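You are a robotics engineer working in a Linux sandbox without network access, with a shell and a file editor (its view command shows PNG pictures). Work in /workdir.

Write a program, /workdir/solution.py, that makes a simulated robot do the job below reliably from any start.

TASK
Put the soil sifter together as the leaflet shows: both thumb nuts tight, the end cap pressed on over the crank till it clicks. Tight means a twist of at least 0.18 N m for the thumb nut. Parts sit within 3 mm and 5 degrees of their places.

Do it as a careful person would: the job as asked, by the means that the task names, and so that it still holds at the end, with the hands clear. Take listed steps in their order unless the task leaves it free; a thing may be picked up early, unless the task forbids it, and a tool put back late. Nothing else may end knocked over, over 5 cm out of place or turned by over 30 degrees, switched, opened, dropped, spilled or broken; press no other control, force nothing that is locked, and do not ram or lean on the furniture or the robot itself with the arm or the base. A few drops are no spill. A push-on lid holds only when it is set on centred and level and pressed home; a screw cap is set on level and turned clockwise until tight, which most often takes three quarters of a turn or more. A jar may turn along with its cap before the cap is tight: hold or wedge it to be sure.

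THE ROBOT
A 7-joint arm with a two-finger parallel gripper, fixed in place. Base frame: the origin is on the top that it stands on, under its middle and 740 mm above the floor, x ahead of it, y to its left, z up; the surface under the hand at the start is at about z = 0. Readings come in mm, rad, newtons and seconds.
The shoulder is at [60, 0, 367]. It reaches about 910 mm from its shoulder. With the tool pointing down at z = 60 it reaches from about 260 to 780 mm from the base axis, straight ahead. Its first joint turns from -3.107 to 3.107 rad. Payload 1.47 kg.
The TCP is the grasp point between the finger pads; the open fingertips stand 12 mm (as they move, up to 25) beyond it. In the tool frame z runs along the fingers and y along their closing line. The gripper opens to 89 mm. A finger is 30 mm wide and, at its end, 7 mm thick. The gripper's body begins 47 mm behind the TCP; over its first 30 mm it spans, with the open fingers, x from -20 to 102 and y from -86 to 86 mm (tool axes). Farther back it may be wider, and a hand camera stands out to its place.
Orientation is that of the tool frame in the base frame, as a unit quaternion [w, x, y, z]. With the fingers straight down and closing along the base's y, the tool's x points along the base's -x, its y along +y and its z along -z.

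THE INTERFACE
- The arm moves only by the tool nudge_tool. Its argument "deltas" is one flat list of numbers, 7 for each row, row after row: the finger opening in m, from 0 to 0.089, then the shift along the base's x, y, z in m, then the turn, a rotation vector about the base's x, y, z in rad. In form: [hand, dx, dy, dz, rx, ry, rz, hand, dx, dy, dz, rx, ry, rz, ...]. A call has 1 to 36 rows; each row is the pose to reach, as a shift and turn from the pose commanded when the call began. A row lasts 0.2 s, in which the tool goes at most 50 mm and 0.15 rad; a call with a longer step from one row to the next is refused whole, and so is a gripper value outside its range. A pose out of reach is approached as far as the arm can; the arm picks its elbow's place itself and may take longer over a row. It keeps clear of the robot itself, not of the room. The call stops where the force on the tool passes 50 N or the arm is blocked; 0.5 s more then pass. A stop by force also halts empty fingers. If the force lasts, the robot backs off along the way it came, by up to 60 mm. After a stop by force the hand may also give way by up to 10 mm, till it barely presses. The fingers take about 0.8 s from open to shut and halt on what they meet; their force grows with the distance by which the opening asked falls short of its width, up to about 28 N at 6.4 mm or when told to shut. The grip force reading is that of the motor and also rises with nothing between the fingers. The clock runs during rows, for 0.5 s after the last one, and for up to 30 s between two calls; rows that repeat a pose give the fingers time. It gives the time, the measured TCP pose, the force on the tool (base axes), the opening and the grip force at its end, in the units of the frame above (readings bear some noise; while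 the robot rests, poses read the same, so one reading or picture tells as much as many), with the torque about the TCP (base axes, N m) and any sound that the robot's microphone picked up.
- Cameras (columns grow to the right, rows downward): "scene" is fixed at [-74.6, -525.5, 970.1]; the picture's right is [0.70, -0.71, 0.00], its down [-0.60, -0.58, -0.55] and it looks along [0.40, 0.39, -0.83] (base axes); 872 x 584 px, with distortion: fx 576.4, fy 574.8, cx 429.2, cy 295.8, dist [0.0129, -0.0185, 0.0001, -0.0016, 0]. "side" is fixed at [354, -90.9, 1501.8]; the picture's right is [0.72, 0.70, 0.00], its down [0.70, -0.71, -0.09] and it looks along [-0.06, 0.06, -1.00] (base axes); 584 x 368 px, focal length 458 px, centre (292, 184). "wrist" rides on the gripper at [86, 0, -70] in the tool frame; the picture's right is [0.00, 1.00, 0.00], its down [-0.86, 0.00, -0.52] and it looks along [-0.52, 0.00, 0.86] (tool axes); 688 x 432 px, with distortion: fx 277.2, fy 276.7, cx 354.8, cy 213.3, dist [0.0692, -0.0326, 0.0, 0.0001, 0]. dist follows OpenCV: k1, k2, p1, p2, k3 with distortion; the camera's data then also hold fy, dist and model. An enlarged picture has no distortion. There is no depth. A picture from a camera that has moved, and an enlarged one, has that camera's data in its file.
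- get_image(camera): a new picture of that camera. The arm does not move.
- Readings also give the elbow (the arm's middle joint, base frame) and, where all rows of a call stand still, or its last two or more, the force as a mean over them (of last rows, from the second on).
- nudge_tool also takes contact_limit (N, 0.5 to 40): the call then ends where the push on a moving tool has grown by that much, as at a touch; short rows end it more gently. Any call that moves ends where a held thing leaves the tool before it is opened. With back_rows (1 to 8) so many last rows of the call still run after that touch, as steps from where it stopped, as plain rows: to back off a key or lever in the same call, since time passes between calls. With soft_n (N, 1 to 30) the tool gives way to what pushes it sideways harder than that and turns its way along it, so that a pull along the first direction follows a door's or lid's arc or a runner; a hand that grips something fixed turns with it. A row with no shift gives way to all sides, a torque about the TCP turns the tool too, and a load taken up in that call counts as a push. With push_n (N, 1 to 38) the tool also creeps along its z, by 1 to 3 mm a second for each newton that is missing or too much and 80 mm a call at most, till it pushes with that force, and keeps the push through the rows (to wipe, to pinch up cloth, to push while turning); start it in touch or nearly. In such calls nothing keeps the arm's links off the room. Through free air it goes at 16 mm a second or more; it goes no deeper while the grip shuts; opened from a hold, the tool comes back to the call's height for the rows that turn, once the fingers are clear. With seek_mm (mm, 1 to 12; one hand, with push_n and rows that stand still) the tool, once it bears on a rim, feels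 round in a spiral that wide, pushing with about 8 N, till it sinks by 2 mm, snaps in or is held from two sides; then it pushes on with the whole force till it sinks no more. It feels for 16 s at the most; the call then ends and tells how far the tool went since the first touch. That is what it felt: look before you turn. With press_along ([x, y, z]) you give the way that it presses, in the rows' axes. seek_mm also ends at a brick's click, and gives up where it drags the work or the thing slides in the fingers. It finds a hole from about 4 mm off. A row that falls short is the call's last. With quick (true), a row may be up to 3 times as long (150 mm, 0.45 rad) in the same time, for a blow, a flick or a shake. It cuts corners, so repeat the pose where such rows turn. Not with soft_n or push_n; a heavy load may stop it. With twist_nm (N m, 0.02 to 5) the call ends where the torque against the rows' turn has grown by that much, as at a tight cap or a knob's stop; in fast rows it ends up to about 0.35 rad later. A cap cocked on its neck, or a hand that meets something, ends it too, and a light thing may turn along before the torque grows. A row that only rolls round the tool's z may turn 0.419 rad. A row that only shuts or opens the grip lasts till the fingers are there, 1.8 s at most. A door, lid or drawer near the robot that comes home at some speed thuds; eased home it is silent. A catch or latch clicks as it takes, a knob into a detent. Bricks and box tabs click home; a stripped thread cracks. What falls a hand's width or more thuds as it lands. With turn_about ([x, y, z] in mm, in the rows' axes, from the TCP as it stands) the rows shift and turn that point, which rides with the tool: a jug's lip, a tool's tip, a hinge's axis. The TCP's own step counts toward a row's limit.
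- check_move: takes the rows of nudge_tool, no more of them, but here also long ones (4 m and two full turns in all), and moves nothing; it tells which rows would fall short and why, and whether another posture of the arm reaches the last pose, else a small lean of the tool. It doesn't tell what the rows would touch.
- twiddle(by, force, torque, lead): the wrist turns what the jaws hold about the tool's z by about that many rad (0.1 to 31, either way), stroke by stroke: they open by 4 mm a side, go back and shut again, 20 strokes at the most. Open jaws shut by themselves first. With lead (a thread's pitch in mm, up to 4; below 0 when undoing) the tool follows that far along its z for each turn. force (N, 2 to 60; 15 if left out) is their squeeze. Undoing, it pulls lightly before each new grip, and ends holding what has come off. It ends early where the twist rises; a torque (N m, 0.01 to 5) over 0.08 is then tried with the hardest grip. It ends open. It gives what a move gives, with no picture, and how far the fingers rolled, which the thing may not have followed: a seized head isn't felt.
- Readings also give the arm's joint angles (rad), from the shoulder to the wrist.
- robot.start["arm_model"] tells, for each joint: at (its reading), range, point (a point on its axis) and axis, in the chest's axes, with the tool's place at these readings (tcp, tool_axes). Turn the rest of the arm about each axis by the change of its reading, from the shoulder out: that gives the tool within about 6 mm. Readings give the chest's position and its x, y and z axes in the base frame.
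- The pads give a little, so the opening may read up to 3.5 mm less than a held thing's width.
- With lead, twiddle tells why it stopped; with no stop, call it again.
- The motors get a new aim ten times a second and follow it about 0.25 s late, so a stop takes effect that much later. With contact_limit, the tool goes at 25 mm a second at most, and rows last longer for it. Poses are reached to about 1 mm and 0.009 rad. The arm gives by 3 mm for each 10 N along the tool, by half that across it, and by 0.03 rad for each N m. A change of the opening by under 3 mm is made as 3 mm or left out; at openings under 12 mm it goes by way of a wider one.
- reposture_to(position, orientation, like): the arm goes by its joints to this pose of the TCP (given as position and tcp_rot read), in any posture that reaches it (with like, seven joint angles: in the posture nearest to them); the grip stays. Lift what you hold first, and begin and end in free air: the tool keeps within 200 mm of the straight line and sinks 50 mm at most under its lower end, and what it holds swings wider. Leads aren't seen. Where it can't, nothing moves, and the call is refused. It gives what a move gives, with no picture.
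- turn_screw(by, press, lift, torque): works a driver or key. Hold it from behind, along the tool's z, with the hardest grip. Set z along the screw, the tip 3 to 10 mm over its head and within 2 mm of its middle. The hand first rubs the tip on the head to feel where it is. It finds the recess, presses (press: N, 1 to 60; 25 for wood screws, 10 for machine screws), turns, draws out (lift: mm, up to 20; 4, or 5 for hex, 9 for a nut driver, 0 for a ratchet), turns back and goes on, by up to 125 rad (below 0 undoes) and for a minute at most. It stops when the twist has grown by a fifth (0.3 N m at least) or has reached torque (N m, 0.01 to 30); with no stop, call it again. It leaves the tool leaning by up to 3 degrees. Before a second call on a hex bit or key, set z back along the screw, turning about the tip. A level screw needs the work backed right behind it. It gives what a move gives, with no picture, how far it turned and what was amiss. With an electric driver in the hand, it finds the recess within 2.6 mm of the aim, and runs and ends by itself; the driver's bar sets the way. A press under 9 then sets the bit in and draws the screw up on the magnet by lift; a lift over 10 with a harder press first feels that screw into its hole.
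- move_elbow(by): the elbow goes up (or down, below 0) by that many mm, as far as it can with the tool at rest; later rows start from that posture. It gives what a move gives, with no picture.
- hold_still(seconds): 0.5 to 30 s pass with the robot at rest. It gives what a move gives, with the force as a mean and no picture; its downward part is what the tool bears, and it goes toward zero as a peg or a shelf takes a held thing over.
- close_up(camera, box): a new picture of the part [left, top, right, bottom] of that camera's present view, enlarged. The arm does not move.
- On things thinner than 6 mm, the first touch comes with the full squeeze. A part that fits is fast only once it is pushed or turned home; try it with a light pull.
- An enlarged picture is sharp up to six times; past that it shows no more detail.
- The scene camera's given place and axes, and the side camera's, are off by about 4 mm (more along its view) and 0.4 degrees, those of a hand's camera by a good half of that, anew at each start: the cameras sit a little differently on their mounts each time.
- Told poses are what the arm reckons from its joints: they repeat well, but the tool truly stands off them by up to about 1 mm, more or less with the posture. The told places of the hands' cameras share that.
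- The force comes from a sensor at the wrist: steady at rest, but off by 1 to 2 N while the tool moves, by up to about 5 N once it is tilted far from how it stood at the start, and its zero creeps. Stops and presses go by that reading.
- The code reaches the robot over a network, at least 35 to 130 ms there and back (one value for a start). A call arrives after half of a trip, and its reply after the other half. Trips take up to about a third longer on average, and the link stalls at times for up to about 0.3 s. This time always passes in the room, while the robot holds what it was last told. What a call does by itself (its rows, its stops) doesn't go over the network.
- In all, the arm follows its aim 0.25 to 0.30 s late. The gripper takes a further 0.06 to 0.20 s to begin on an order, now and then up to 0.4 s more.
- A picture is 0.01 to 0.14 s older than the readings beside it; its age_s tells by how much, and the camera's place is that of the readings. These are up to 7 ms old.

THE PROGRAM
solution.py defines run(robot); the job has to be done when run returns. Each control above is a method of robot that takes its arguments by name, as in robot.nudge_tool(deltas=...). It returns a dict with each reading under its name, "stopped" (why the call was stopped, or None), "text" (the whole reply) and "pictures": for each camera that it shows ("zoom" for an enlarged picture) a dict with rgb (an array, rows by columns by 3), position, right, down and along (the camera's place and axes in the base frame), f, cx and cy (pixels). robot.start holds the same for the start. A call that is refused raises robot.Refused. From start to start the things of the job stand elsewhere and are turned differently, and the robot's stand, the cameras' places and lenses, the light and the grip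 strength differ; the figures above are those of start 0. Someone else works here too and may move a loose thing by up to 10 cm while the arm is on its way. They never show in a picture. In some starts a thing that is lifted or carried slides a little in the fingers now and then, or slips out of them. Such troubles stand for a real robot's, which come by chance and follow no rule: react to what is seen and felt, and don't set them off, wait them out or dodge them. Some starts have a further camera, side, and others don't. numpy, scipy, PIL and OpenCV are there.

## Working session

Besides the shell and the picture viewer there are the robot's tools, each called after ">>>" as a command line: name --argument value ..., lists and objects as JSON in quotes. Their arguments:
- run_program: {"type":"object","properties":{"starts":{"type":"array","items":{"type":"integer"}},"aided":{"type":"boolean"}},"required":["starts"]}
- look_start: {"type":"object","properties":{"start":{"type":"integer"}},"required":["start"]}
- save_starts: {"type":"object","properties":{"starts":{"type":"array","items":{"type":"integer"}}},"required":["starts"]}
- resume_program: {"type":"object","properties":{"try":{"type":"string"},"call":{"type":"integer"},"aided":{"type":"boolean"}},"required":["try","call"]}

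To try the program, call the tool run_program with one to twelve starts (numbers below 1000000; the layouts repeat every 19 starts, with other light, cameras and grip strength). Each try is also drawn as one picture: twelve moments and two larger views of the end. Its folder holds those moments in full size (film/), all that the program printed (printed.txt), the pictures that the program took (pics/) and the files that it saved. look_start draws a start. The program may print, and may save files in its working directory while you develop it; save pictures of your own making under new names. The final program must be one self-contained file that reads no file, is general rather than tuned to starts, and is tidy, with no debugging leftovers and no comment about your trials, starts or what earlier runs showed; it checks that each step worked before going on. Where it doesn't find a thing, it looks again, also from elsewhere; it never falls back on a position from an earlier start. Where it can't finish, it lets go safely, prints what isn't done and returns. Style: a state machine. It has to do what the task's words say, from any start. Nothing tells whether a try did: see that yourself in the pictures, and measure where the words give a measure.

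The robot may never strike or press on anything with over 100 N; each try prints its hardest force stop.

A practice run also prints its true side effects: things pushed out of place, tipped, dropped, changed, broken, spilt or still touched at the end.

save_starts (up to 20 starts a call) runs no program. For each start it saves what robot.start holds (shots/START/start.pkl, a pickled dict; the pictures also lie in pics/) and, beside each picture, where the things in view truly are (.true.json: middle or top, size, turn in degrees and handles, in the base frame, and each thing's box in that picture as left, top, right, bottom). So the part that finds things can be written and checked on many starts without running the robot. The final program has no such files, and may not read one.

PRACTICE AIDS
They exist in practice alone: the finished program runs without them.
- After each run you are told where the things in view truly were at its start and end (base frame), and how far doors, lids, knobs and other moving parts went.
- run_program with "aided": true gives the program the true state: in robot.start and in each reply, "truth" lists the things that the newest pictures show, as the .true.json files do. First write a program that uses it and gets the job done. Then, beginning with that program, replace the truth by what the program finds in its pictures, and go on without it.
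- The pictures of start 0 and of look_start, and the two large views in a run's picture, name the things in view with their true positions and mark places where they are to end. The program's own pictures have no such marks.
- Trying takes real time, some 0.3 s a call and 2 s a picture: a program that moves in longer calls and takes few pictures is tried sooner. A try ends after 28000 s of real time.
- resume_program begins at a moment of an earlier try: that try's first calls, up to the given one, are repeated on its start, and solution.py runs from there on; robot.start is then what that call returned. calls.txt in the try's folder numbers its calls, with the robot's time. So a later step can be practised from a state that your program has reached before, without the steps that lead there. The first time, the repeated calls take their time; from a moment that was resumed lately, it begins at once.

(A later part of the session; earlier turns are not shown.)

```bash
cd /workdir && cat src/j_job.py
```

```text
# ---------------------------------------------------------------- the job

PECKS = ((0, 0, 0), (1, 0, 0), (-1, 0, 0), (0, 0, 1), (0, 0, -1), (0, 1, 0), (0, -1, 0), (2, 0, 0), (-2, 0, 0),
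         (1, 1, 0), (-1, -1, 0), (1, -1, 0), (-1, 1, 0))
SLIDES = list(itertools.product(range(-12, 13, 4), range(-4, 17, 4), (0, 0.19, -0.19)))
THREAD_PITCH = 1.25
TIGHT = 0.18
MOST_SETBACKS = 9
MOST_PUSHES = 4


class Job:
    """The state machine: each state is a method that does its step, checks it, and gives the next state."""

    def __init__(self, robot):
        self.arm, self.bench = Arm(robot), Bench()
        self.eye = Eye(robot, self.arm)
        self.scout = Scout(self.arm, self.eye, self.bench)
        self.part = self.grasp = self.origin = None
        self.surveys = self.setbacks = self.pushes = 0
        self.stand_known, self.trouble = True, ""

    # ---- helpers

    def planner(self):
        load = None if self.grasp is None else self.grasp.load(self.part.kind)
        return self.bench.planner(round(self.arm.opening), None if load is None else self.part, load)

    def held(self):
        """The pose of the part in the fingers."""
        return self.arm.tool @ inverse(self.grasp.tool)

    def freely(self, what):
        if self.arm.stopped:
            raise Setback(f"met something while {what}")

    def regard_load(self, margin=10.0, below=0.0, needed=True):
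        """Takes a picture of the held part, and measures in it how the part lies in the fingers."""
        kind = self.part.kind
        view = self.eye.shoot(apply(self.held(), kind.middle) - below * Z, kind.radius + margin)
        tool = view.tool
        expected, hinge = tool @ inverse(self.grasp.tool), tool @ shift(z=fingertip(self.grasp.width) - 8)
        pivot = apply(inverse(expected), hinge[:3, 3])

        def from_guess(place, reaches):
            return fit(kind.shape, place, [view], reaches, (0.5, 1, 1.5, 0.02, 0.05, 0.05), None, 400, pivot, tool[:3, :3])

        def merit(result):
            slid = inverse(hinge) @ result[0] @ inverse(expected) @ hinge
            return result[1] - min(0.2, 0.03 * abs(slid[0, 3]) + 0.006 * abs(slid[2, 3]) + 0.5 * tilt(slid))

        place, score = from_guess(expected, (3, 1.5, 1))
        if score < 0.75 or gap(place, expected)[0] > 1.5:
            starts = [hinge @ shift(x, 0, z) @ pose(about_y(angle)) @ inverse(hinge) @ expected for x, z, angle in SLIDES]
            rough = [guess for guess, _ in sorted((from_guess(start, (4, 2)) for start in starts), key=merit)[-24:]]
            rough += [place @ spin(angle) for angle in (-PI / 18, PI / 18) if kind is NUT]
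            other = max((from_guess(guess, (2, 1)) for guess in rough), key=merit)
            if merit(other) > merit((place, score)) + 0.02:
                place, score = other
        if score > 0.4:
            self.grasp.tool = inverse(place) @ tool
        elif needed:
            raise Setback(f"the {kind.name} is not to be seen in the fingers")
        view.hand += kind.shape.moved(place).bare()
        return view

    def regard_stand(self):
        return self.eye.shoot(apply(self.bench.stand, STAND.middle + 20 * Z), STAND.radius)

    def aim(self, turned, at_mate):
        """The pose at which the held part comes to rest, on the axis of its mate or at its own seat."""
        part = self.part
        place = shift(0, part.bias, part.rest - part.seat[2, 3]) @ part.seat
        if at_mate and part.mate is not None:
            top = apply(part.mate.sits, (0, 0, part.mate.kind.corners[:, 2].max() - 5))
            twist = wrap(heading(part.mate.sits[:3, 0]) - heading(part.mate.seat[:3, 0]), PI) if part.kind is CRANK else 0
            place = pose(about_z(twist) @ place[:3, :3], (top[0], top[1], part.rest))
        return self.bench.stand @ place @ turned

    def feel_down(self, aim, beyond):
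        """Lowers the held part to a pose; where it is caught on a rim, it tries again a little shifted or turned."""
        arm, play = self.arm, self.part.play
        for count, (x, y, twist) in enumerate(PECKS):
            sidestep = play * (x * arm.tool[:3, 0] + y * arm.tool[:3, 1]) * (1, 1, 0)
            depth = self.held()[2, 3] - aim[2, 3]
            goal = shift(*sidestep) @ shift(z=depth) @ aim @ spin(twist * play / self.part.kind.radius) @ self.grasp.tool
            for _ in range(2):
                if gap(goal, arm.tool)[0] > 0.15 or gap(goal, arm.tool)[1] > 0.004:
                    arm.go(goal, pace=3, rest=1)
            arm.nudge((0, 0, -depth - beyond), pace=2.5, contact_limit=3.5)
            if arm.fell_short and self.held()[2, 3] - aim[2, 3] > 2.2:
                break
            if self.held()[2, 3] - aim[2, 3] > 2.2 and count % 4 == 0:
                self.regard_load()
            if self.held()[2, 3] - aim[2, 3] < 2.2:
                return
            arm.nudge((0, 0, 3), pace=3)
        raise Setback(f"the {self.part.kind.name} does not go in")

    def let_go(self, away):
        self.grasp = None
        self.arm.set_grip(self.arm.opening + LET_GO)
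        self.arm.nudge(away * 0.3, pace=6)
        self.arm.nudge(away * 0.7)

    def withdraw(self):
        """Takes the hand out of a tight place, upward or along its fingers. A part that is stuck stays behind."""
        arm = self.arm
        if self.grasp is not None and self.planner().hand_gap(arm.tool) < 25:
            arm.nudge(LIFT * Z, pace=5, contact_limit=9)
            if arm.stopped:
                self.part.somewhere(apply(self.held(), self.part.kind.middle), 15)
                self.grasp = None
        if self.grasp is None:
            if arm.grip == 0:
                arm.set_grip(arm.opening + LET_GO)
            planner = self.planner()

            def room(way):
                return min(planner.hand_gap(shift(*share * way) @ arm.tool) for share in (0.3, 0.6, 1))

            for way in sorted([-BACK * arm.tool[:3, 2], LIFT * Z], key=room, reverse=True):
                if planner.hand_gap(arm.tool) < 25:
                    arm.nudge(way, pace=5, contact_limit=9)

    # ---- states

    def survey(self):
        self.surveys += 1
        self.arm.set_grip(FULL_OPENING)
        self.scout.survey()
        return self.take_stock

    def take_stock(self):
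        """Looks at every part from near, and chooses the side of the stand that the crank's knob is to be on."""
        bench = self.bench
        for part in sorted((part for part in bench.parts if part.near is not None), key=lambda part: -heading(part.near - SHOULDER)):
            self.scout.confirm(part)
        grasp, costs = Grasp(pose(about_z(PI) @ DOWN, (0, 0, 27)), 22, 48, True), []
        for _ in range(2):
            bench.stand = bench.stand @ spin(PI)
            costs.append(Holds(bench, bench.part(CRANK)).seating(grasp)[0])
        if costs[0] < costs[1]:
            bench.stand = bench.stand @ spin(PI)
        return self.choose

    def choose(self):
        if not self.stand_known:
            return self.review
        self.part = next((part for part in self.bench.parts if not part.done), None)
        if self.part is None:
            self.part = self.bench.part(CAP)
            return self.straighten if self.arm.clicked() else self.press
        return self.find if self.part.place is None else self.pick

    def find(self):
        self.arm.set_grip(FULL_OPENING)
        self.scout.search(self.part)
        return self.pick

    def pick(self):
        arm, part, kind = self.arm, self.part, self.part.kind
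        for grasp, slide in Holds(self.bench, part).grasps():
            tool = part.place @ grasp.tool
            arm.set_grip(grasp.opening)
            if arm.travel(self.bench.planner(grasp.opening), tool @ shift(z=-BACK), [tool, shift(z=LIFT) @ tool]):
                break
        else:
            part.somewhere(part.near, 15)
            raise Setback(f"found no way to take the {kind.name}")
        expected, near = part.place, part.near
        part.somewhere(near, 100)
        view = self.eye.shoot(near, kind.radius + 15)
        place, score = fit(kind.shape, expected, [view], (5, 2.5, 1.2), (4, 4, 0.4, 0.01, 0.01, 0.1), self.bench.screens(near, part))
        if score < 0.5:
            raise Setback(f"the {kind.name} is not where it was")
        tool = place @ grasp.tool
        part.failed.append(tool)
        arm.go(tool @ shift(z=8 - BACK))
        arm.go(tool @ shift(z=-6), contact_limit=4)
        self.freely(f"reaching for the {kind.name}")
        arm.go(tool, pace=1.5, contact_limit=3.5)
        if gap(arm.tool, tool)[0] > 3:
            raise Setback(f"met something beside the {kind.name}")
        arm.set_grip(0)
        if not -4.5 < arm.opening - grasp.width < 2:
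            raise Setback(f"the fingers missed the {kind.name}")
        grasp.tool, self.grasp, self.origin = inverse(place) @ arm.tool, grasp, shift(*slide) @ place
        aside = apply(inverse(self.bench.stand), place[:3, 3]) - part.seat[:3, 3]
        if kind is NUT and grasp.direct and norm(aside[:2]) < 5 and abs(aside[2]) < 10:
            return self.tighten
        if slide.any():
            arm.nudge(slide, pace=4, contact_limit=10)
        arm.nudge((0, 0, 30), pace=4, contact_limit=9)
        if arm.stopped:
            self.grasp = None
            raise Setback(f"the {kind.name} is caught on something")
        arm.nudge((0, 0, LIFT - 30), pace=12)
        if arm.opening < grasp.width - 5:
            raise Setback(f"the {kind.name} stayed behind")
        part.failed.pop()
        return self.insert if grasp.direct else self.set_down

    def set_down(self):
        """Puts the held part on a free spot, as nearly upright as the hold allows, or else back where it lay."""
        arm, part = self.arm, self.part
        self.regard_load(needed=False)
        places = itertools.islice(Holds(self.bench, part).touchdowns(self.grasp, arm.tool), 5)
        for place in itertools.chain(places, [lambda grasp: self.origin @ grasp.tool]):
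            tool = place(self.grasp)
            if arm.travel(self.planner(), shift(z=LIFT) @ tool, [tool, tool @ shift(z=-BACK)]):
                break
        else:
            raise Setback(f"found no place for the {part.kind.name}")
        self.regard_load(needed=False)
        tool = place(self.grasp)
        arm.go(shift(z=LIFT - 10) @ tool)
        arm.go(shift(z=25) @ tool, contact_limit=5)
        self.freely(f"lowering the {part.kind.name}")
        arm.go(shift(z=7) @ tool, pace=3, contact_limit=3.5)
        if not arm.stopped:
            arm.go(shift(z=-5) @ tool, pace=1.2, contact_limit=3)
        arm.nudge((0, 0, 0.6))
        part.somewhere(apply(self.held(), part.kind.middle), 15)
        self.let_go(-BACK * arm.tool[:3, 2])
        return self.choose

    def insert(self):
        """Carries the part over its seat, aims it by sight and lowers it by touch."""
        arm, bench, scout, part = self.arm, self.bench, self.scout, self.part
        cost, turned = Holds(bench, part).seating(self.grasp)
        if cost == math.inf:
            return self.set_down

        def over(height):
            return shift(z=height - part.rest) @ self.aim(turned, True) @ self.grasp.tool

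        visits = [over(part.rest)] + ([over(part.rest) @ spin(0.9)] if part.kind is NUT else [])
        if not arm.travel(self.planner(), over(part.hover + 35), visits):
            raise Setback(f"found no way to carry the {part.kind.name}")
        hand, wide = self.regard_load().hand, self.regard_stand()
        wide.hand = hand
        self.stand_known = scout.track_stand([wide])
        if not self.stand_known:
            raise Setback("the stand is not where it was")
        if part.mate is not None:
            scout.track_sitting(part.mate, [wide])
        arm.go(over(part.hover), contact_limit=6)
        self.freely(f"lowering the {part.kind.name}")
        close, arm.heard = self.regard_load(45 if part.kind is CAP else 18, 10), ""
        scout.track_stand([wide, close])
        if part.mate is not None:
            scout.track_sitting(part.mate, [close])
        if part.threaded:
            self.feel_down(shift(z=part.threaded - part.rest) @ self.aim(turned, True), 0)
        self.feel_down(self.aim(turned, not part.threaded), 3)
        return self.tighten if part.kind is NUT else self.release

    def regrip(self, tool, sidestep):
        """Opens the fingers, rolls the hand to the turn and height of a pose, and takes the nut again.

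        Gives the force and the twist that are read in between, with no load.
        """
        arm, width = self.arm, NUT.sites[0].width
        arm.set_grip(width + 12)
        arm.go(pose(tool[:3, :3], (*(arm.tool[:2, 3] + sidestep[:2]), tool[2, 3])), whirl=0.4, quick=True)
        zeros = arm.force, arm.torque[2]
        arm.set_grip(0)
        if not -4 < arm.opening - width < 2:
            raise Setback("the nut is not on its stud")
        return zeros

    def final_twist(self, zero):
        """Turns the nut on in small steps; true once the twist is well over what counts as tight."""
        twists = []
        for _ in range(16):
            self.arm.nudge(roll=(0, 0, -0.04 if twists and twists[-1] > 0.1 else -0.07), rest=1)
            twists.append(self.arm.torque[2] - zero)
            if len(twists) > 3 and np.mean(twists[-4:]) > TIGHT + 0.1:
                return True
        return np.mean(twists[-8:]) > TIGHT + 0.03

    def swing_room(self, upright):
        """How far the hand may roll from a pose on the nut, onward and backward."""
        planner, counts = Planner([TABLE] + self.bench.walls(), NUT.sites[0].width + LET_GO), []
        for sign in (1, -1):
            steps = [upright @ spin(sign * count * PI / 6) for count in range(1, 6 - sum(counts))]
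            clear = itertools.takewhile(lambda tool: planner.hand_gap(tool) > 1.5 and planner.reaches(self.arm.q, [tool]), steps)
            counts.append(len(list(clear)))
        return np.array(counts) * PI / 6

    def tighten(self):
        """Screws the nut down stroke by stroke; the hand gives way sideways, so that it does not drag the stand."""
        arm, part, nut = self.arm, self.part, self.held()[:3, 3]
        upright = pose(about_z(heading(arm.tool[:3, 0])) @ DOWN, (*nut[:2], 3.5 + fingertip(self.grasp.width)))
        lead, lowest, self.grasp = THREAD_PITCH / (2 * PI), (self.bench.stand @ part.seat)[2, 3], None
        part.somewhere(nut + NUT.middle, 15)
        ahead, back = self.swing_room(shift(z=nut[2]) @ upright)
        stroke = ahead + back
        if stroke < 1:
            part.failed.append(arm.tool)
            raise Setback("there is no room to turn the nut")
        arm.nudge((0, 0, -0.4), (0, 0, -ahead), turn_about=(nut - arm.tool[:3, 3]).tolist(), twist_nm=0.2)
        sidestep, finals = nut - arm.tool[:3, 3], 0
        for turned in np.arange(ahead, 9 * 2 * PI, stroke):
            begin = shift(z=max(lowest, nut[2] - lead * turned)) @ upright @ spin(-back)
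            zero = self.regrip(begin, sidestep)[0]
            pull = arm.force - zero
            arm.nudge((0, 0, -lead * stroke), (0, 0, -stroke), whirl=0.14, twist_nm=0.2)
            sidestep = np.clip(0.12 * (pull + arm.force - zero), -1.5, 1.5)
            if arm.stopped:
                if self.final_twist(self.regrip(begin, sidestep)[1]):
                    part.sits = part.seat
                    self.let_go(LIFT * Z)
                    return self.check
                sidestep, finals = np.zeros(3), finals + 1
                if finals == 3:
                    break
        raise Setback("the nut does not get tight")

    def release(self):
        part = self.part
        part.sits = inverse(self.bench.stand) @ levelled(self.held())
        part.sits[2, 3] = part.seat[2, 3]
        self.let_go((part.hover + 45 - part.seat[2, 3]) * Z)
        return self.check

    def seated(self, part, views, free):
        if self.scout.track_sitting(part, views, free) < 0.4:
            return False
        lean = 0.12 if part.kind in (CRANK, CAP) else 0
        return norm(part.sits[:3, 3] - part.seat[:3, 3]) < 3 + lean * (part.seat[2, 3] - BEARING) and tilt(part.sits) < 0.09 + lean

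    def check(self):
        """Makes sure that the part sits in its place, if need be from other sides."""
        bench, scout, part = self.bench, self.scout, self.part
        self.arm.set_grip(FULL_OPENING if bench.planner(FULL_OPENING).hand_gap(self.arm.tool) > 10 else self.arm.grip)
        if not scout.track_stand([self.regard_stand()]):
            scout.review_stand()
        middle = apply(bench.stand @ part.seat, part.kind.middle)
        if not self.seated(part, [self.eye.shoot(middle, part.kind.radius + 15)], 0.3):
            if not self.seated(part, scout.look(middle, part.kind.radius + 20, 2, part), 3):
                part.somewhere(middle, 15)
                raise Setback(f"the {part.kind.name} does not sit in its place")
        part.done = True
        return self.choose

    def over_cap(self, sides, opening):
        """Brings the fingertips over the cap, with the tool's x at one of some headings; gives the tool pose that touches its top."""
        arm, top = self.arm, apply(self.bench.stand @ self.part.sits, (0, 0, 16))
        arm.set_grip(opening)
        for side in sorted(sides, key=lambda side: abs(wrap(side - heading(arm.tool[:3, 0])))):
            tool = pose(about_z(side) @ DOWN, top + fingertip(opening) * Z)
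            if arm.travel(self.bench.planner(opening), shift(z=35) @ tool, [shift(z=-12) @ tool]):
                return tool
        raise Setback("found no way to the cap")

    def press(self):
        """Pushes the cap down with the shut fingertips, giving way to the sides, until it clicks."""
        arm = self.arm
        tool = self.over_cap(heading(arm.tool[:3, 0]) + AROUND[::6], 0)
        arm.go(shift(z=4) @ tool, contact_limit=4, rest=2)
        zero, way = arm.force, np.zeros(3)
        while way[2] > -36 and (arm.force - zero)[2] < 45 and not (arm.clicked() or arm.stopped and way.any()):
            step = 0.15 * (arm.force - zero) * (1, 1, 0) - 1.3 * Z
            arm.nudge(step, rest=2)
            way += step
        arm.nudge(-way if not arm.stopped else 8 * Z, pace=4)
        arm.nudge((0, 0, 60))
        if not arm.clicked():
            if self.part.setbacks % 2:
                self.part.somewhere(self.bench.whereabouts(self.part), 15)
            raise Setback("the cap does not click")
        return self.check

    def drum_shift(self):
        """How far the drum should move for the shaft to stand upright in the middle; None if it does."""
        drum = self.bench.part(DRUM)
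        self.scout.track_sitting(drum, [self.regard_stand()])
        low, high = drum.sits[:3, 3] * (1, 1, 0), self.part.sits[:3, 3] * (1, 1, 0)
        lean = min((high[1] - low[1] + 1.2) / 2.2, 2.3 - low[1])
        if lean > 0.85:
            return lean * Y
        return 0.45 * high if norm(high) > 2.3 else -low / 2 if norm(low) > 2.5 else None

    def straighten(self):
        """Where the shaft leans, pushes it upright by the cap; it pivots in the bridge, and shifts the drum in its seat."""
        arm, wanted = self.arm, self.drum_shift()
        if wanted is None or self.pushes == MOST_PUSHES:
            return self.finish
        self.pushes += 1
        way = -self.bench.stand[:3, :3] @ unit(wanted)
        tool = self.over_cap(heading(way) + np.array([PI / 2, -PI / 2]), 34)
        arm.go(shift(z=-10) @ tool, pace=8, contact_limit=4, rest=2)
        self.freely("reaching for the cap")
        zero, begin, slack = arm.force, arm.tool[:3, 3], 0.0
        arm.nudge(5 * way, pace=3)
        for _ in range(24):
            arm.nudge(0.6 * way, rest=2)
            advance, push = (arm.tool[:3, 3] - begin) @ way, (zero - arm.force) @ way
            slack = advance if push < 1.2 else slack
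            if push > 5.5 or advance - slack - 0.45 * push > 1.25 * norm(wanted):
                break
        arm.nudge(-0.6 * advance * way, pace=2)
        arm.nudge((0, 0, 70))
        return self.check

    def recover(self):
        """Gets the hand free after a setback, and decides how to go on."""
        arm, part = self.arm, self.part
        self.setbacks += 1
        if part is None:
            return self.survey if self.surveys < 3 else self.give_up
        part.setbacks += 1
        if self.grasp is not None and (arm.opening < self.grasp.width - 5 or "left the tool" in arm.stopped):
            part.somewhere(apply(self.held(), part.kind.middle) * (1, 1, 0) + 20 * Z, 100)
            self.grasp = None
        if part.setbacks > MOST_SETBACKS or self.setbacks > 3 * MOST_SETBACKS:
            return self.give_up
        self.withdraw()
        if self.grasp is None:
            self.stand_known &= range_from(arm.tool[:3, 3], self.bench.stand[:3, 3]) > 180
            return self.choose
        return self.insert if self.stand_known and self.grasp.direct and part.setbacks % 2 else self.set_down

    def review(self):
        """Looks whether the stand is still where it was."""
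        self.arm.set_grip(FULL_OPENING)
        self.scout.review_stand()
        self.stand_known = True
        return self.choose

    def give_up(self):
        """Puts down what is held, and takes the hand away."""
        if self.part is not None:
            self.withdraw()
        if self.grasp is not None:
            try:
                self.set_down()
            except Setback:
                if self.grasp is not None:
                    self.arm.nudge((0, 0, -self.arm.tool[2, 3]), contact_limit=4)
                    self.let_go(LIFT * Z)
        return self.report

    def report(self):
        left = [part.kind.name for part in self.bench.parts if not part.done] or ["the last look" if self.arm.clicked() else "the cap's click"]
        print(f"Not done: {', '.join(left)} ({self.trouble}).")
        return None

    def finish(self):
        self.arm.nudge((0, 0, 40))
        print("The sifter is put together: both nuts are tight and the cap has clicked on.")
        return None


def run(robot):
    job = Job(robot)
    state = job.survey
    while state is not None:
        try:
            state = state()
        except (Setback, robot.Refused, ValueError, IndexError) as setback:
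            job.trouble = str(setback)
            state = job.report if state == job.give_up else job.recover
```

```bash
cd /workdir && cat src/d_arm.py src/f_eye.py; cat dev/probe_nut.py; cat dev/mk.sh
```

```text
# ---------------------------------------------------------------- the robot's own shape

SHOULDER = np.array([60.0, 0.0, 367.0])
UPPER_ARM = np.array([52.5, 0.0, 293.0])
FOREARM = np.array([-77.5, 0.0, 342.5])
WRIST_TO_TCP = np.array([-76.0, 0.0, 246.8])
FLANGE = np.diag([-1.0, -1.0, 1.0])
JOINT_LOW = np.array([-3.054, -2.024, -3.054, -0.052, -3.054, -1.658, -3.054])
JOINT_HIGH = np.array([3.054, 2.059, 3.054, 3.159, 3.054, 3.106, 3.054])
PEDESTAL = [box((-142, 142), (-134, 218), (62, 100)), tube(0, 110, (0, 62)), tube(0, 36, (100, 1300), -106, 171)]
COLUMN = [tube(0, 64, (100, 300), 60), tube(0, 92, (270, 430), 60)]
TABLE = box((-3000, 3000), (-3000, 3000), (-500, 0))
FULL_OPENING = 89.0
PAD_HALF = 15.5


def fingertip(opening):
    """How far the fingertips stand beyond the TCP."""
    return math.sqrt(55 ** 2 - ((opening - 18) / 2) ** 2) - 30.6


def lattice(xs, ys, zs, radius=0.0):
    return [(x, y, z, radius) for x in xs for y in ys for z in zs]


@functools.lru_cache(64)
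def finger_balls(opening):
    tip, balls = fingertip(opening), []
    for side in (-1, 1):
        inner = side * opening / 2
        balls += lattice(np.linspace(-PAD_HALF, PAD_HALF, 8), (inner, inner + 7.5 * side), tip - np.linspace(0, 41, 10))
        balls += lattice((-5, 0, 5), (inner + 10 * side,), tip - np.arange(13, 42, 5), 4.5)
        balls += lattice((-7, 7), (inner + 7 * side,), (tip - 50,), 11)
    return np.array(balls)


@functools.lru_cache(64)
def palm_balls(opening):
    tip, balls = fingertip(opening), []
    knuckle = np.array([66 + 0.36 * (opening - 30), tip - 71 - 0.17 * (opening - 30)])
    for side in (-1, 1):
        for far in (np.array([opening / 2 + 12, tip - 46]), np.array([45, -88])):
            balls += [(0, side * y, z, 10) for y, z in np.linspace(knuckle - (7, 0), far, 4)]
    balls += lattice((-3, 16), np.linspace(-36, 36, 5), (-64,), 17)
    balls += lattice((3,), (-22, 0, 22), (-88, -112, -136), 38) + lattice((0,), (-10, 0), (-168,), 46)
    balls += lattice((-45,), (-8, 8), (-93, -111), 17)
    balls += [(93, 0, -84, 22), (72, 0, -102, 9), (60, 0, -111, 9), (48, 0, -120, 9)]
    return np.array(balls)


def hand_balls(opening):
    return np.vstack([finger_balls(opening), palm_balls(opening)])


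def link_frames(q):
    upper = about_z(q[..., 0]) @ about_y(q[..., 1]) @ about_z(q[..., 2])
    fore = upper @ about_y(q[..., 3])
    wrist = fore @ about_z(q[..., 4]) @ about_y(q[..., 5])
    elbow_at = SHOULDER + upper @ UPPER_ARM
    return upper, fore, wrist, elbow_at, elbow_at + fore @ FOREARM


def tool_pose(q):
    _, _, wrist, _, wrist_at = link_frames(q)
    return pose(wrist @ about_z(q[6]) @ FLANGE, wrist_at + wrist @ WRIST_TO_TCP)


def link_balls(q):
    """Balls round the elbow, the forearm and the wrist, for one posture or many."""
    upper, fore, wrist, elbow_at, wrist_at = link_frames(q)
    spots = [(elbow_at - 110 * upper[..., 2], 75), (elbow_at, 85), (elbow_at + fore @ (-77.5, 0, 90), 60),
             (elbow_at + fore @ (-77.5, 0, 170), 58), (elbow_at + fore @ (-77.5, 0, 255), 62), (wrist_at, 66),
             (wrist_at + wrist @ (-76, 0, 0), 56), (wrist_at + wrist @ (-76, 0, 50), 44)]
    return np.stack([np.concatenate([at, np.full(at.shape[:-1] + (1,), size)], -1) for at, size in spots], -2)


def postures(tool, margin=0.08):
    """All postures that reach a tool pose, sampled over the last joint."""
    q7 = np.linspace(JOINT_LOW[6], JOINT_HIGH[6], 120)
    wrist = tool[:3, :3] @ FLANGE @ about_z(-q7)
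    span = tool[:3, 3] - wrist @ WRIST_TO_TCP - SHOULDER
    bend = ((span ** 2).sum(1) - UPPER_ARM @ UPPER_ARM - FOREARM @ FOREARM) / (2 * norm(UPPER_ARM) * norm(FOREARM))
    q4 = np.arccos(np.clip(bend, -1, 1)) + angle_between(UPPER_ARM, FOREARM)
    in_fore = about_y(-q4) @ UPPER_ARM + FOREARM
    in_wrist = np.einsum("nji,nj->ni", wrist, span)
    sine = -in_wrist[:, 1] / in_fore[:, 0]
    real = (np.abs(bend) < 0.985) & (np.abs(sine) < 1)
    q7, q4, wrist, in_fore, in_wrist, sine = (a[real] for a in (q7, q4, wrist, in_fore, in_wrist, sine))
    found = []
    for q5 in (np.arcsin(sine), wrap(PI - np.arcsin(sine))):
        q6 = wrap(np.arctan2(in_fore[:, 0] * np.cos(q5), in_fore[:, 2]) - np.arctan2(in_wrist[:, 0], in_wrist[:, 2]))
        upper = wrist @ about_y(-q6) @ about_z(-q5) @ about_y(-q4)
        for sign in (1, -1):
            q1 = np.arctan2(sign * upper[:, 1, 2], sign * upper[:, 0, 2])
            q3 = np.arctan2(sign * upper[:, 2, 1], -sign * upper[:, 2, 0])
            found.append(np.stack([q1, sign * np.arccos(np.clip(upper[:, 2, 2], -1, 1)), q3, q4, q5, q6, q7], 1))
    found = np.concatenate(found)
    return found[joint_room(found) > margin]


def joint_room(q):
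    return np.minimum(q - JOINT_LOW, JOINT_HIGH - q).min(-1)


def awkwardness(q):
    """Low for a high elbow, untwisted links, joints far from their ends, and a wrist far from the shoulder's housing."""
    _, _, wrist, elbow_at, wrist_at = link_frames(q)
    housing = SHOULDER + about_z(q[..., 0]) @ (-20, 60, 10)
    near = np.min([np.linalg.norm(wrist_at + wrist @ at - housing, axis=-1) for at in ((0, 0, 0), (-76, 0, 0), (-76, 0, 127))], 0)
    room = np.minimum(q - JOINT_LOW, JOINT_HIGH - q)
    ends = (np.maximum(0, np.array([0.5, 0.5, 0.5, 0.25, 0.5, 0.4, 0.8]) - room) ** 2).sum(-1)
    twist = q[..., 2] ** 2 + q[..., 4] ** 2 + 16 * np.minimum(0, q[..., 1] + 0.6) ** 2
    return (660 - elbow_at[..., 2]) / 120 + 0.25 * twist + 10 * ends + np.maximum(0, 195 - near) / 10


def follow(q, goal):
    """The postures along a straight tool path from q, or None where a joint would meet its end."""
    begin, q, trail = tool_pose(q), np.array(q, float), []
    distance, angle = gap(begin, goal)
    for share in np.linspace(0, 1, 2 + int(max(distance / 30, angle / 0.2)))[1:]:
        aim = blend(begin, goal, share)
        for _ in range(10):
            upper, fore, wrist, elbow_at, wrist_at = link_frames(q)
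            tcp = wrist_at + wrist @ WRIST_TO_TCP
            error = np.r_[(aim[:3, 3] - tcp) / 300, turn_vector(aim[:3, :3] @ (wrist @ about_z(q[6]) @ FLANGE).T)]
            if norm(error) < 2e-3:
                break
            axes = np.array([Z, about_z(q[0])[:, 1], upper[:, 2], upper[:, 1], fore[:, 2], wrist[:, 1], wrist[:, 2]])
            levers = tcp - np.array([SHOULDER, SHOULDER, SHOULDER, elbow_at, wrist_at, wrist_at, tcp])
            jacobian = np.vstack([np.cross(axes, levers).T / 300, axes.T])
            step = jacobian.T @ np.linalg.solve(jacobian @ jacobian.T + 1e-4 * np.eye(6), error)
            q = q + step * min(1.0, 0.3 / np.abs(step).max())
        if norm(error) > 1e-2 or joint_room(q) < 0.03:
            return None
        trail.append(q)
    return np.array(trail)


def course(begin, goal, rise, bulge, laps):
    """Tool poses that lead up from begin, round the robot's column and down to goal."""
    def polar(tool):
        outward = tool[:3, 3] - SHOULDER
        return heading(outward), norm(outward[:2]), pose(about_z(-heading(outward)) @ tool[:3, :3])

    (from_angle, from_radius, from_rot), (to_angle, to_radius, to_rot) = polar(begin), polar(goal)
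    heights = [begin[2, 3], goal[2, 3]] if rise is None else [max(begin[2, 3], goal[2, 3]) + rise] * 2
    swell = bulge * (330 - (from_radius + to_radius) / 2)
    twist = norm(turn_vector(to_rot[:3, :3] @ from_rot[:3, :3].T) + 2 * PI * laps * Z)
    length = abs(to_angle - from_angle) * 400 + abs(to_radius - from_radius) + 2 * abs(swell) + np.ptp(heights)
    over = []
    for share in np.linspace(0, 1, 5 + int(max(length / 45, twist / 0.25))):
        angle = from_angle + share * (to_angle - from_angle)
        radius = from_radius + share * (to_radius - from_radius) + swell * math.sin(PI * share)
        at = SHOULDER * (1, 1, 0) + radius * direction(angle) + np.interp(share, (0, 1), heights) * Z
        over.append(pose(about_z(angle + 2 * PI * laps * share) @ blend(from_rot, to_rot, share)[:3, :3], at))

    def straight(a, b):
        return [blend(a, b, share) for share in np.linspace(0, 1, 2 + int(gap(a, b)[0] / 35))[1:]]

    return straight(begin, over[0]) + over[1:] + straight(over[-1], goal)


class Planner:
    """Finds postures and joint paths that keep the arm, the hand and its load off given solids."""

    def __init__(self, solids, opening=FULL_OPENING, load=None):
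        self.solids, self.loaded = solids + PEDESTAL + COLUMN, load is not None
        self.balls = np.vstack([hand_balls(opening), load]) if self.loaded else hand_balls(opening)

    def hand_gap(self, tool):
        return float(clearance(carry(tool, self.balls), self.solids))

    def link_gap(self, q):
        return clearance(link_balls(q), self.solids)

    def choices(self, tool):
        """The clear postures at a tool pose, and what each costs."""
        found = postures(tool)
        if not len(found):
            return found, np.zeros(0)
        room = self.link_gap(found)
        cost = awkwardness(found) + np.maximum(0, 40 - room) / 25
        good = (room > 6) & (cost < 12)
        return found[good], cost[good]

    def best(self, found, cost, visits):
        """The cheapest of some postures from which straight moves lead through the poses in visits."""
        tried = []
        for index in np.argsort(cost):
            if len(tried) > 5 or not np.isfinite(cost[index]):
                break
            if all(np.abs(found[index] - other).max() > 0.3 for other in tried):
                if self.reaches(found[index], visits):
                    return index
                tried.append(found[index])
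        return None

    def reaches(self, q, visits):
        for tool in visits:
            trail = follow(q, tool)
            if trail is None or self.link_gap(trail).min() < 2:
                return False
            q = trail[-1]
        return True

    def effort(self, tool, visits=()):
        """How awkward the best posture at a tool pose is; infinite where there is none."""
        found, cost = self.choices(tool)
        index = self.best(found, cost, visits)
        return math.inf if index is None else float(cost[index])

    def clear(self, tools, ends):
        """Whether the hand keeps its distance; near a tight end of the way it may be as tight."""
        for tool in sorted(tools, key=lambda tool: tool[2, 3]):
            need = min([20.0] + [room - 1.5 + 0.1 * gap(tool, end)[0] for end, room in ends])
            if self.hand_gap(tool) < need:
                return False
        return True

    def thread(self, q, tools, visits, ends, shunned):
        """The cheapest chain of postures through tool poses, and its cost; those like the shunned ones cost more.

        The wrist may flip over on the way, and an upright upper arm may spin about itself.
        """
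        layers, links, total = [q[None]], [], np.zeros(1)
        for tool in tools:
            found, cost = self.choices(tool)
            cost = cost + 8 * (np.abs(found[:, None] - shunned)[..., :6].max(-1) < 0.45).any(-1)
            steps = np.abs(found[:, None] - layers[-1])
            flip = (found[:, 5, None] * layers[-1][:, 5] < 0) & (steps[..., :4].max(-1) < 0.9) & (self.hand_gap(tool) > 45)
            sway = np.clip(3 * (np.abs(found[:, 1, None]) + np.abs(layers[-1][:, 1])), 0.35, 1)
            stride = np.maximum(sway * steps[..., [0, 2]].max(-1), steps[..., [1, 3, 4, 5, 6]].max(-1))
            toll = np.where(stride < 0.7, 0, np.where(flip, 1 + 2 * steps[..., 5], np.inf))
            ahead = total + toll + np.sqrt((steps ** 2).sum(-1))
            live = np.isfinite(ahead).any(1)
            if not live.any():
                return None, math.inf
            links.append(ahead[live].argmin(1))
            layers.append(found[live])
            total = ahead[live].min(1) + 0.04 * cost[live]
        weight = 2.5 if self.loaded else 5.0
        total = total + weight * (cost[live] - cost.min())
        index = self.best(layers[-1], total, visits)
        if index is None:
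            return None, math.inf
        chain, price = [layers[-1][index]], total[index]
        for layer, link in zip(layers[-2::-1], links[::-1]):
            index = link[index]
            pieces = np.linspace(chain[-1], layer[index], 2 + int(np.abs(layer[index] - chain[-1]).max() / 0.7))
            if len(pieces) > 2 and not all(self.direct(a, b, ends) for a, b in zip(pieces, pieces[1:])):
                return None, math.inf
            chain += list(pieces[1:])
        return chain[::-1], price

    def direct(self, a, b, ends):
        """Whether one move of the joints from a to b is clear and keeps near the straight line."""
        line = np.linspace(a, b, 3 + int(np.abs(b - a).max() / 0.07))
        tools = [tool_pose(q) for q in line]
        at = np.array([tool[:3, 3] for tool in tools])
        lean = np.array([math.acos(np.clip(-tool[2, 2], -1, 1)) for tool in tools])
        if (np.linalg.norm(at - np.linspace(at[0], at[-1], len(at)), axis=1).max() > 130
                or at[:, 2].min() < at[[0, -1], 2].min() - 30
                or lean.max() > lean[[0, -1]].max() + (0.2 if self.loaded else 0.6)):
            return False
        room = self.link_gap(line)
        return room.min() >= min(10.0, room[[0, -1]].min() - 2) and self.clear(tools[1:-1], ends)

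    def shortened(self, chain, ends):
        way, index = [], 0
        while index < len(chain) - 1:
            ahead = len(chain) - 1
            while ahead > index + 1 and not self.direct(chain[index], chain[ahead], ends):
                ahead -= 1 + (ahead - index) // 6
            way.append(chain[ahead])
            index = ahead
        return way

    def ways(self, q, goal, visits, shunned):
        """Yields clear ways to a tool pose, as lists of postures, the easiest first."""
        begin = tool_pose(q)
        ends = [(tool, self.hand_gap(tool)) for tool in (begin, goal)]
        found = []
        for toll, (rise, bulge) in enumerate(itertools.product((None, 0, 40, 90, 160, 250), (0, 1, 1.6))):
            for laps in (0, -1, 1):
                tools = course(begin, goal, rise, bulge, laps)
                if all(price > 0.25 * (len(tools) + toll) + 2 for price, _ in found) and self.clear(tools[:-1], ends):
                    chain, price = self.thread(q, tools, visits, ends, shunned)
                    if chain is not None:
                        found.append((price + 0.25 * toll, chain))
            found.sort(key=lambda way: way[0])
            while found and (found[0][0] < 7 + toll or toll == 17):
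                yield self.shortened(found.pop(0)[1], ends)


class Arm:
    """The robot's controls, in poses rather than rows."""

    def __init__(self, robot):
        self.robot = robot
        self.grip = min(FULL_OPENING, robot.start["opening"])
        self.offset, self.heard, self.shunned = np.zeros(3), "", np.zeros((0, 7))
        self.note(robot.start)

    def note(self, reading):
        self.tool, self.q = shift(*self.offset) @ reading_pose(reading), np.array(reading["joint angles"])
        self.opening, self.torque = reading["opening"], np.array(reading["wrist_torque"])
        self.force = np.array(reading.get("mean force", reading["ft_force"]))
        self.stopped, self.heard = reading["stopped"] or "", self.heard + str(reading.get("heard", ""))
        self.fell_short = "out of reach" in reading["text"]
        if self.fell_short:
            self.shunned = np.vstack([self.shunned, self.q])
        if "left the tool" in self.stopped:
            raise Setback("the part slipped from the fingers")

    def clicked(self):
        return "snap" in self.heard or "click" in self.heard

    def agree(self, tool):
        """Takes over the place of the tool that a picture tells, which differs a little from the reading."""
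        self.offset = self.offset + tool[:3, 3] - self.tool[:3, 3]
        self.tool = pose(self.tool[:3, :3], tool[:3, 3])

    def rest(self, seconds=0.5):
        self.note(self.robot.hold_still(seconds=seconds))

    def rows(self, steps, **options):
        """Runs rows given as (shift, turn) from the commanded pose."""
        deltas = [float(v) for move, roll in steps for v in (self.grip / 1000, *np.asarray(move) / 1000, *roll)]
        self.note(self.robot.nudge_tool(deltas=deltas, **options))

    def nudge(self, move=(0, 0, 0), roll=(0, 0, 0), pace=20.0, rest=0, whirl=0.12, **options):
        """Shifts and turns the tool from its commanded pose, by pace mm and whirl rad a row at the most."""
        move, roll = np.asarray(move, float), np.asarray(roll, float)
        count = max(1, math.ceil(norm(move) / pace), math.ceil(norm(roll) / whirl))
        while True:
            now = min(count, 36 - rest)
            shares = [min(i, now) / count for i in range(1, now + rest + 1)]
            self.rows([(move * s, roll * s) for s in shares], **options)
            if now == count or self.stopped or self.fell_short:
                return
            move, roll, count = move * (1 - now / count), roll * (1 - now / count), count - now

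    def go(self, goal, **options):
        """A straight move to a pose."""
        self.nudge(goal[:3, 3] - self.tool[:3, 3], turn_vector(goal[:3, :3] @ self.tool[:3, :3].T), **options)

    def set_grip(self, opening):
        self.grip = float(np.clip(opening, 0, FULL_OPENING))
        self.nudge()

    def reposture(self, q, halvings=3):
        """Moves the joints to a posture, in shorter steps if the robot refuses a long one."""
        tool = tool_pose(q)
        x, y, z, w = Rotation.from_matrix(tool[:3, :3]).as_quat().tolist()
        try:
            self.note(self.robot.reposture_to(position=tool[:3, 3].tolist(), orientation=[w, x, y, z], like=q.tolist()))
        except self.robot.Refused:
            if not halvings:
                self.shunned = np.vstack([self.shunned, q])
                raise
            self.reposture((self.q + q) / 2, halvings - 1)
            self.reposture(q, halvings - 1)
        if self.stopped:
            raise Setback("the arm was stopped on its way: " + self.stopped)

    def take_way(self, planner, goal, visits=()):
        for attempt in range(5):
            way = next(itertools.islice(planner.ways(self.q, goal, visits, self.shunned), attempt // 2, None), None)
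            if way is None:
                break
            try:
                for q in way:
                    self.reposture(q)
                return True
            except self.robot.Refused:
                continue
        return False

    def travel(self, planner, goal, visits=()):
        """Goes through free air to a tool pose from which those in visits are in reach; false if there is no way.

        Where no way leads there from here, the arm draws the hand in and up first.
        """
        if self.take_way(planner, goal, visits):
            return True
        hub = pose(self.tool[:3, :3], SHOULDER * (1, 1, 0) + 340 * direction(heading(self.tool[:3, 3] - SHOULDER)) + 300 * Z)
        worth_it = gap(hub, self.tool)[0] > 30 and planner.effort(goal, visits) < math.inf
        return worth_it and self.take_way(planner, hub) and self.take_way(planner, goal, visits)


# ---------------------------------------------------------------- the hand camera

DOWN = np.diag([1.0, -1.0, -1.0])
CAMERA_ON_TOOL = (86.0, 0.0, -69.5)
GLANCES = ((-0.7, 0.0), (-0.45, 0.0), (-0.7, -0.35), (0.0, 0.4), (0.55, 0.8), (0.75, 1.0))


class Eye:
    """Aims the hand camera and takes enlarged pictures with it."""

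    def __init__(self, robot, arm):
        self.robot, self.arm = robot, arm
        self.lens = robot.start["pictures"]["wrist"]
        self.on_tool = self.mount = pose(arm.tool[:3, :3].T @ camera_pose(self.lens)[:3, :3], CAMERA_ON_TOOL)

    def shoot(self, point=None, radius=0.0):
        """A picture of a ball of the room, or of the whole view."""
        self.arm.rest()
        size = np.array(self.lens["rgb"].shape[1::-1], float)
        middle, half = size / 2, size / 2
        if point is not None:
            local = apply(inverse(self.arm.tool @ self.on_tool), point)
            flat, (k1, k2) = local[:2] / local[2], self.lens["dist"][:2]
            half = size / 2 * np.clip(2 * radius * self.lens["f"] * (1 + flat @ flat) / local[2] / size[1], 1 / 6, 1)
            pixel = self.lens["f"] * flat * (1 + k1 * (flat @ flat) + k2 * (flat @ flat) ** 2) + (self.lens["cx"], self.lens["cy"])
            middle = np.clip(pixel, half, size - half)
        picture = self.robot.close_up(camera="wrist", box=np.r_[middle - half, middle + half].tolist())["pictures"]["zoom"]
        tool = camera_pose(picture) @ inverse(self.on_tool)
        self.arm.agree(tool)
        return View(picture, tool, self.mount, self.arm.opening)

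    def station(self, point, distance, side, slant, pitch):
        """The tool pose whose camera, on the given side of the hand, sees a point at a slant from the vertical."""
        rot = about_z(side) @ about_y(-pitch) @ DOWN
        sight = math.sin(slant) * direction(side) - math.cos(slant) * Z
        return pose(rot, point - distance * sight - rot @ self.on_tool[:3, 3])

    def vantages(self, planner, point, distance, earlier, screens):
        """Yields tool poses with a free sight of a point, from other directions than the earlier views."""
        outward, ranked = heading(point - SHOULDER), []
        for side, (slant, pitch), stretch in itertools.product(outward + AROUND[::2] + 0.2, GLANCES, (1, 1.35)):
            tool = self.station(point, distance * stretch, side, slant, pitch)
            camera = (tool @ self.on_tool)[:3, 3]
            apart = min([angle_between(camera - point, view.camera[:3, 3] - point) for view in earlier], default=PI)
            way, twist = gap(tool, self.arm.tool)
            cost = way / 400 + twist / 2 + abs(pitch) + 3 * (stretch - 1) + 8 * max(0.0, 0.85 - apart)
            ranked.append((cost + max(0.0, abs(wrap(side - outward)) - 1.8), tool, camera))
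        found = []
        for cost, tool, camera in sorted(ranked, key=lambda entry: entry[0]):
            while found and found[0][0] < cost + 0.6:
                yield found.pop(0)[1]
            if planner.hand_gap(tool) > 22:
                sight = np.c_[np.linspace(point, camera, 24)[2:], np.zeros(22)]
                effort = planner.effort(tool) + max(0.0, 12 - float(clearance(sight, screens + PEDESTAL + COLUMN))) / 3
                if effort < math.inf:
                    found = sorted(found + [(cost + effort, tool)], key=lambda entry: entry[0])
        yield from (tool for _, tool in found)

    def visit(self, planner, point, radius, earlier=(), screens=()):
        """Goes to look at a ball of the room from a new direction."""
        for tool in itertools.islice(self.vantages(planner, point, 165 + radius, earlier, list(screens)), 4):
            if self.arm.travel(planner, tool):
                return self.shoot(point, radius)
        raise Setback("found no place to look from")
import numpy as np
def run(robot):
    def go(d, n, **k):
        rows=[]
        for i in range(1,n+1): rows+=[0.0,*(np.array(d)*i/n/1000),0,0,0]
        r=robot.nudge_tool(deltas=[float(v) for v in rows],**k)
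        return r
    print(robot.start['position'])
    if DY: r=go((0,DY,0),2); print(r['position'])
    r=go((0,0,-26.73),ROWS,contact_limit=3.5)
    print(r['position'],r['ft_force'],r['stopped'],r.get('heard'))
    r=robot.hold_still(seconds=0.5); print(r['position'],r['mean force'],r['wrist_torque'])
#!/bin/bash
# mk.sh final | mk.sh dev SKIP_NUTS SIM_CAP REAL_CAP
cd /workdir
if [ "$1" = final ]; then cat src/*.py > solution.py; else (cat src/*.py; echo "SKIP_NUTS, SIM_CAP, REAL_CAP = $2, $3, $4"; cat dev/spy.py) > solution.py; fi
python -c "exec(open('solution.py').read().replace(\"open('log.txt', 'w')\",\"open('/tmp/log.txt','w')\"))"; wc -l solution.py
```

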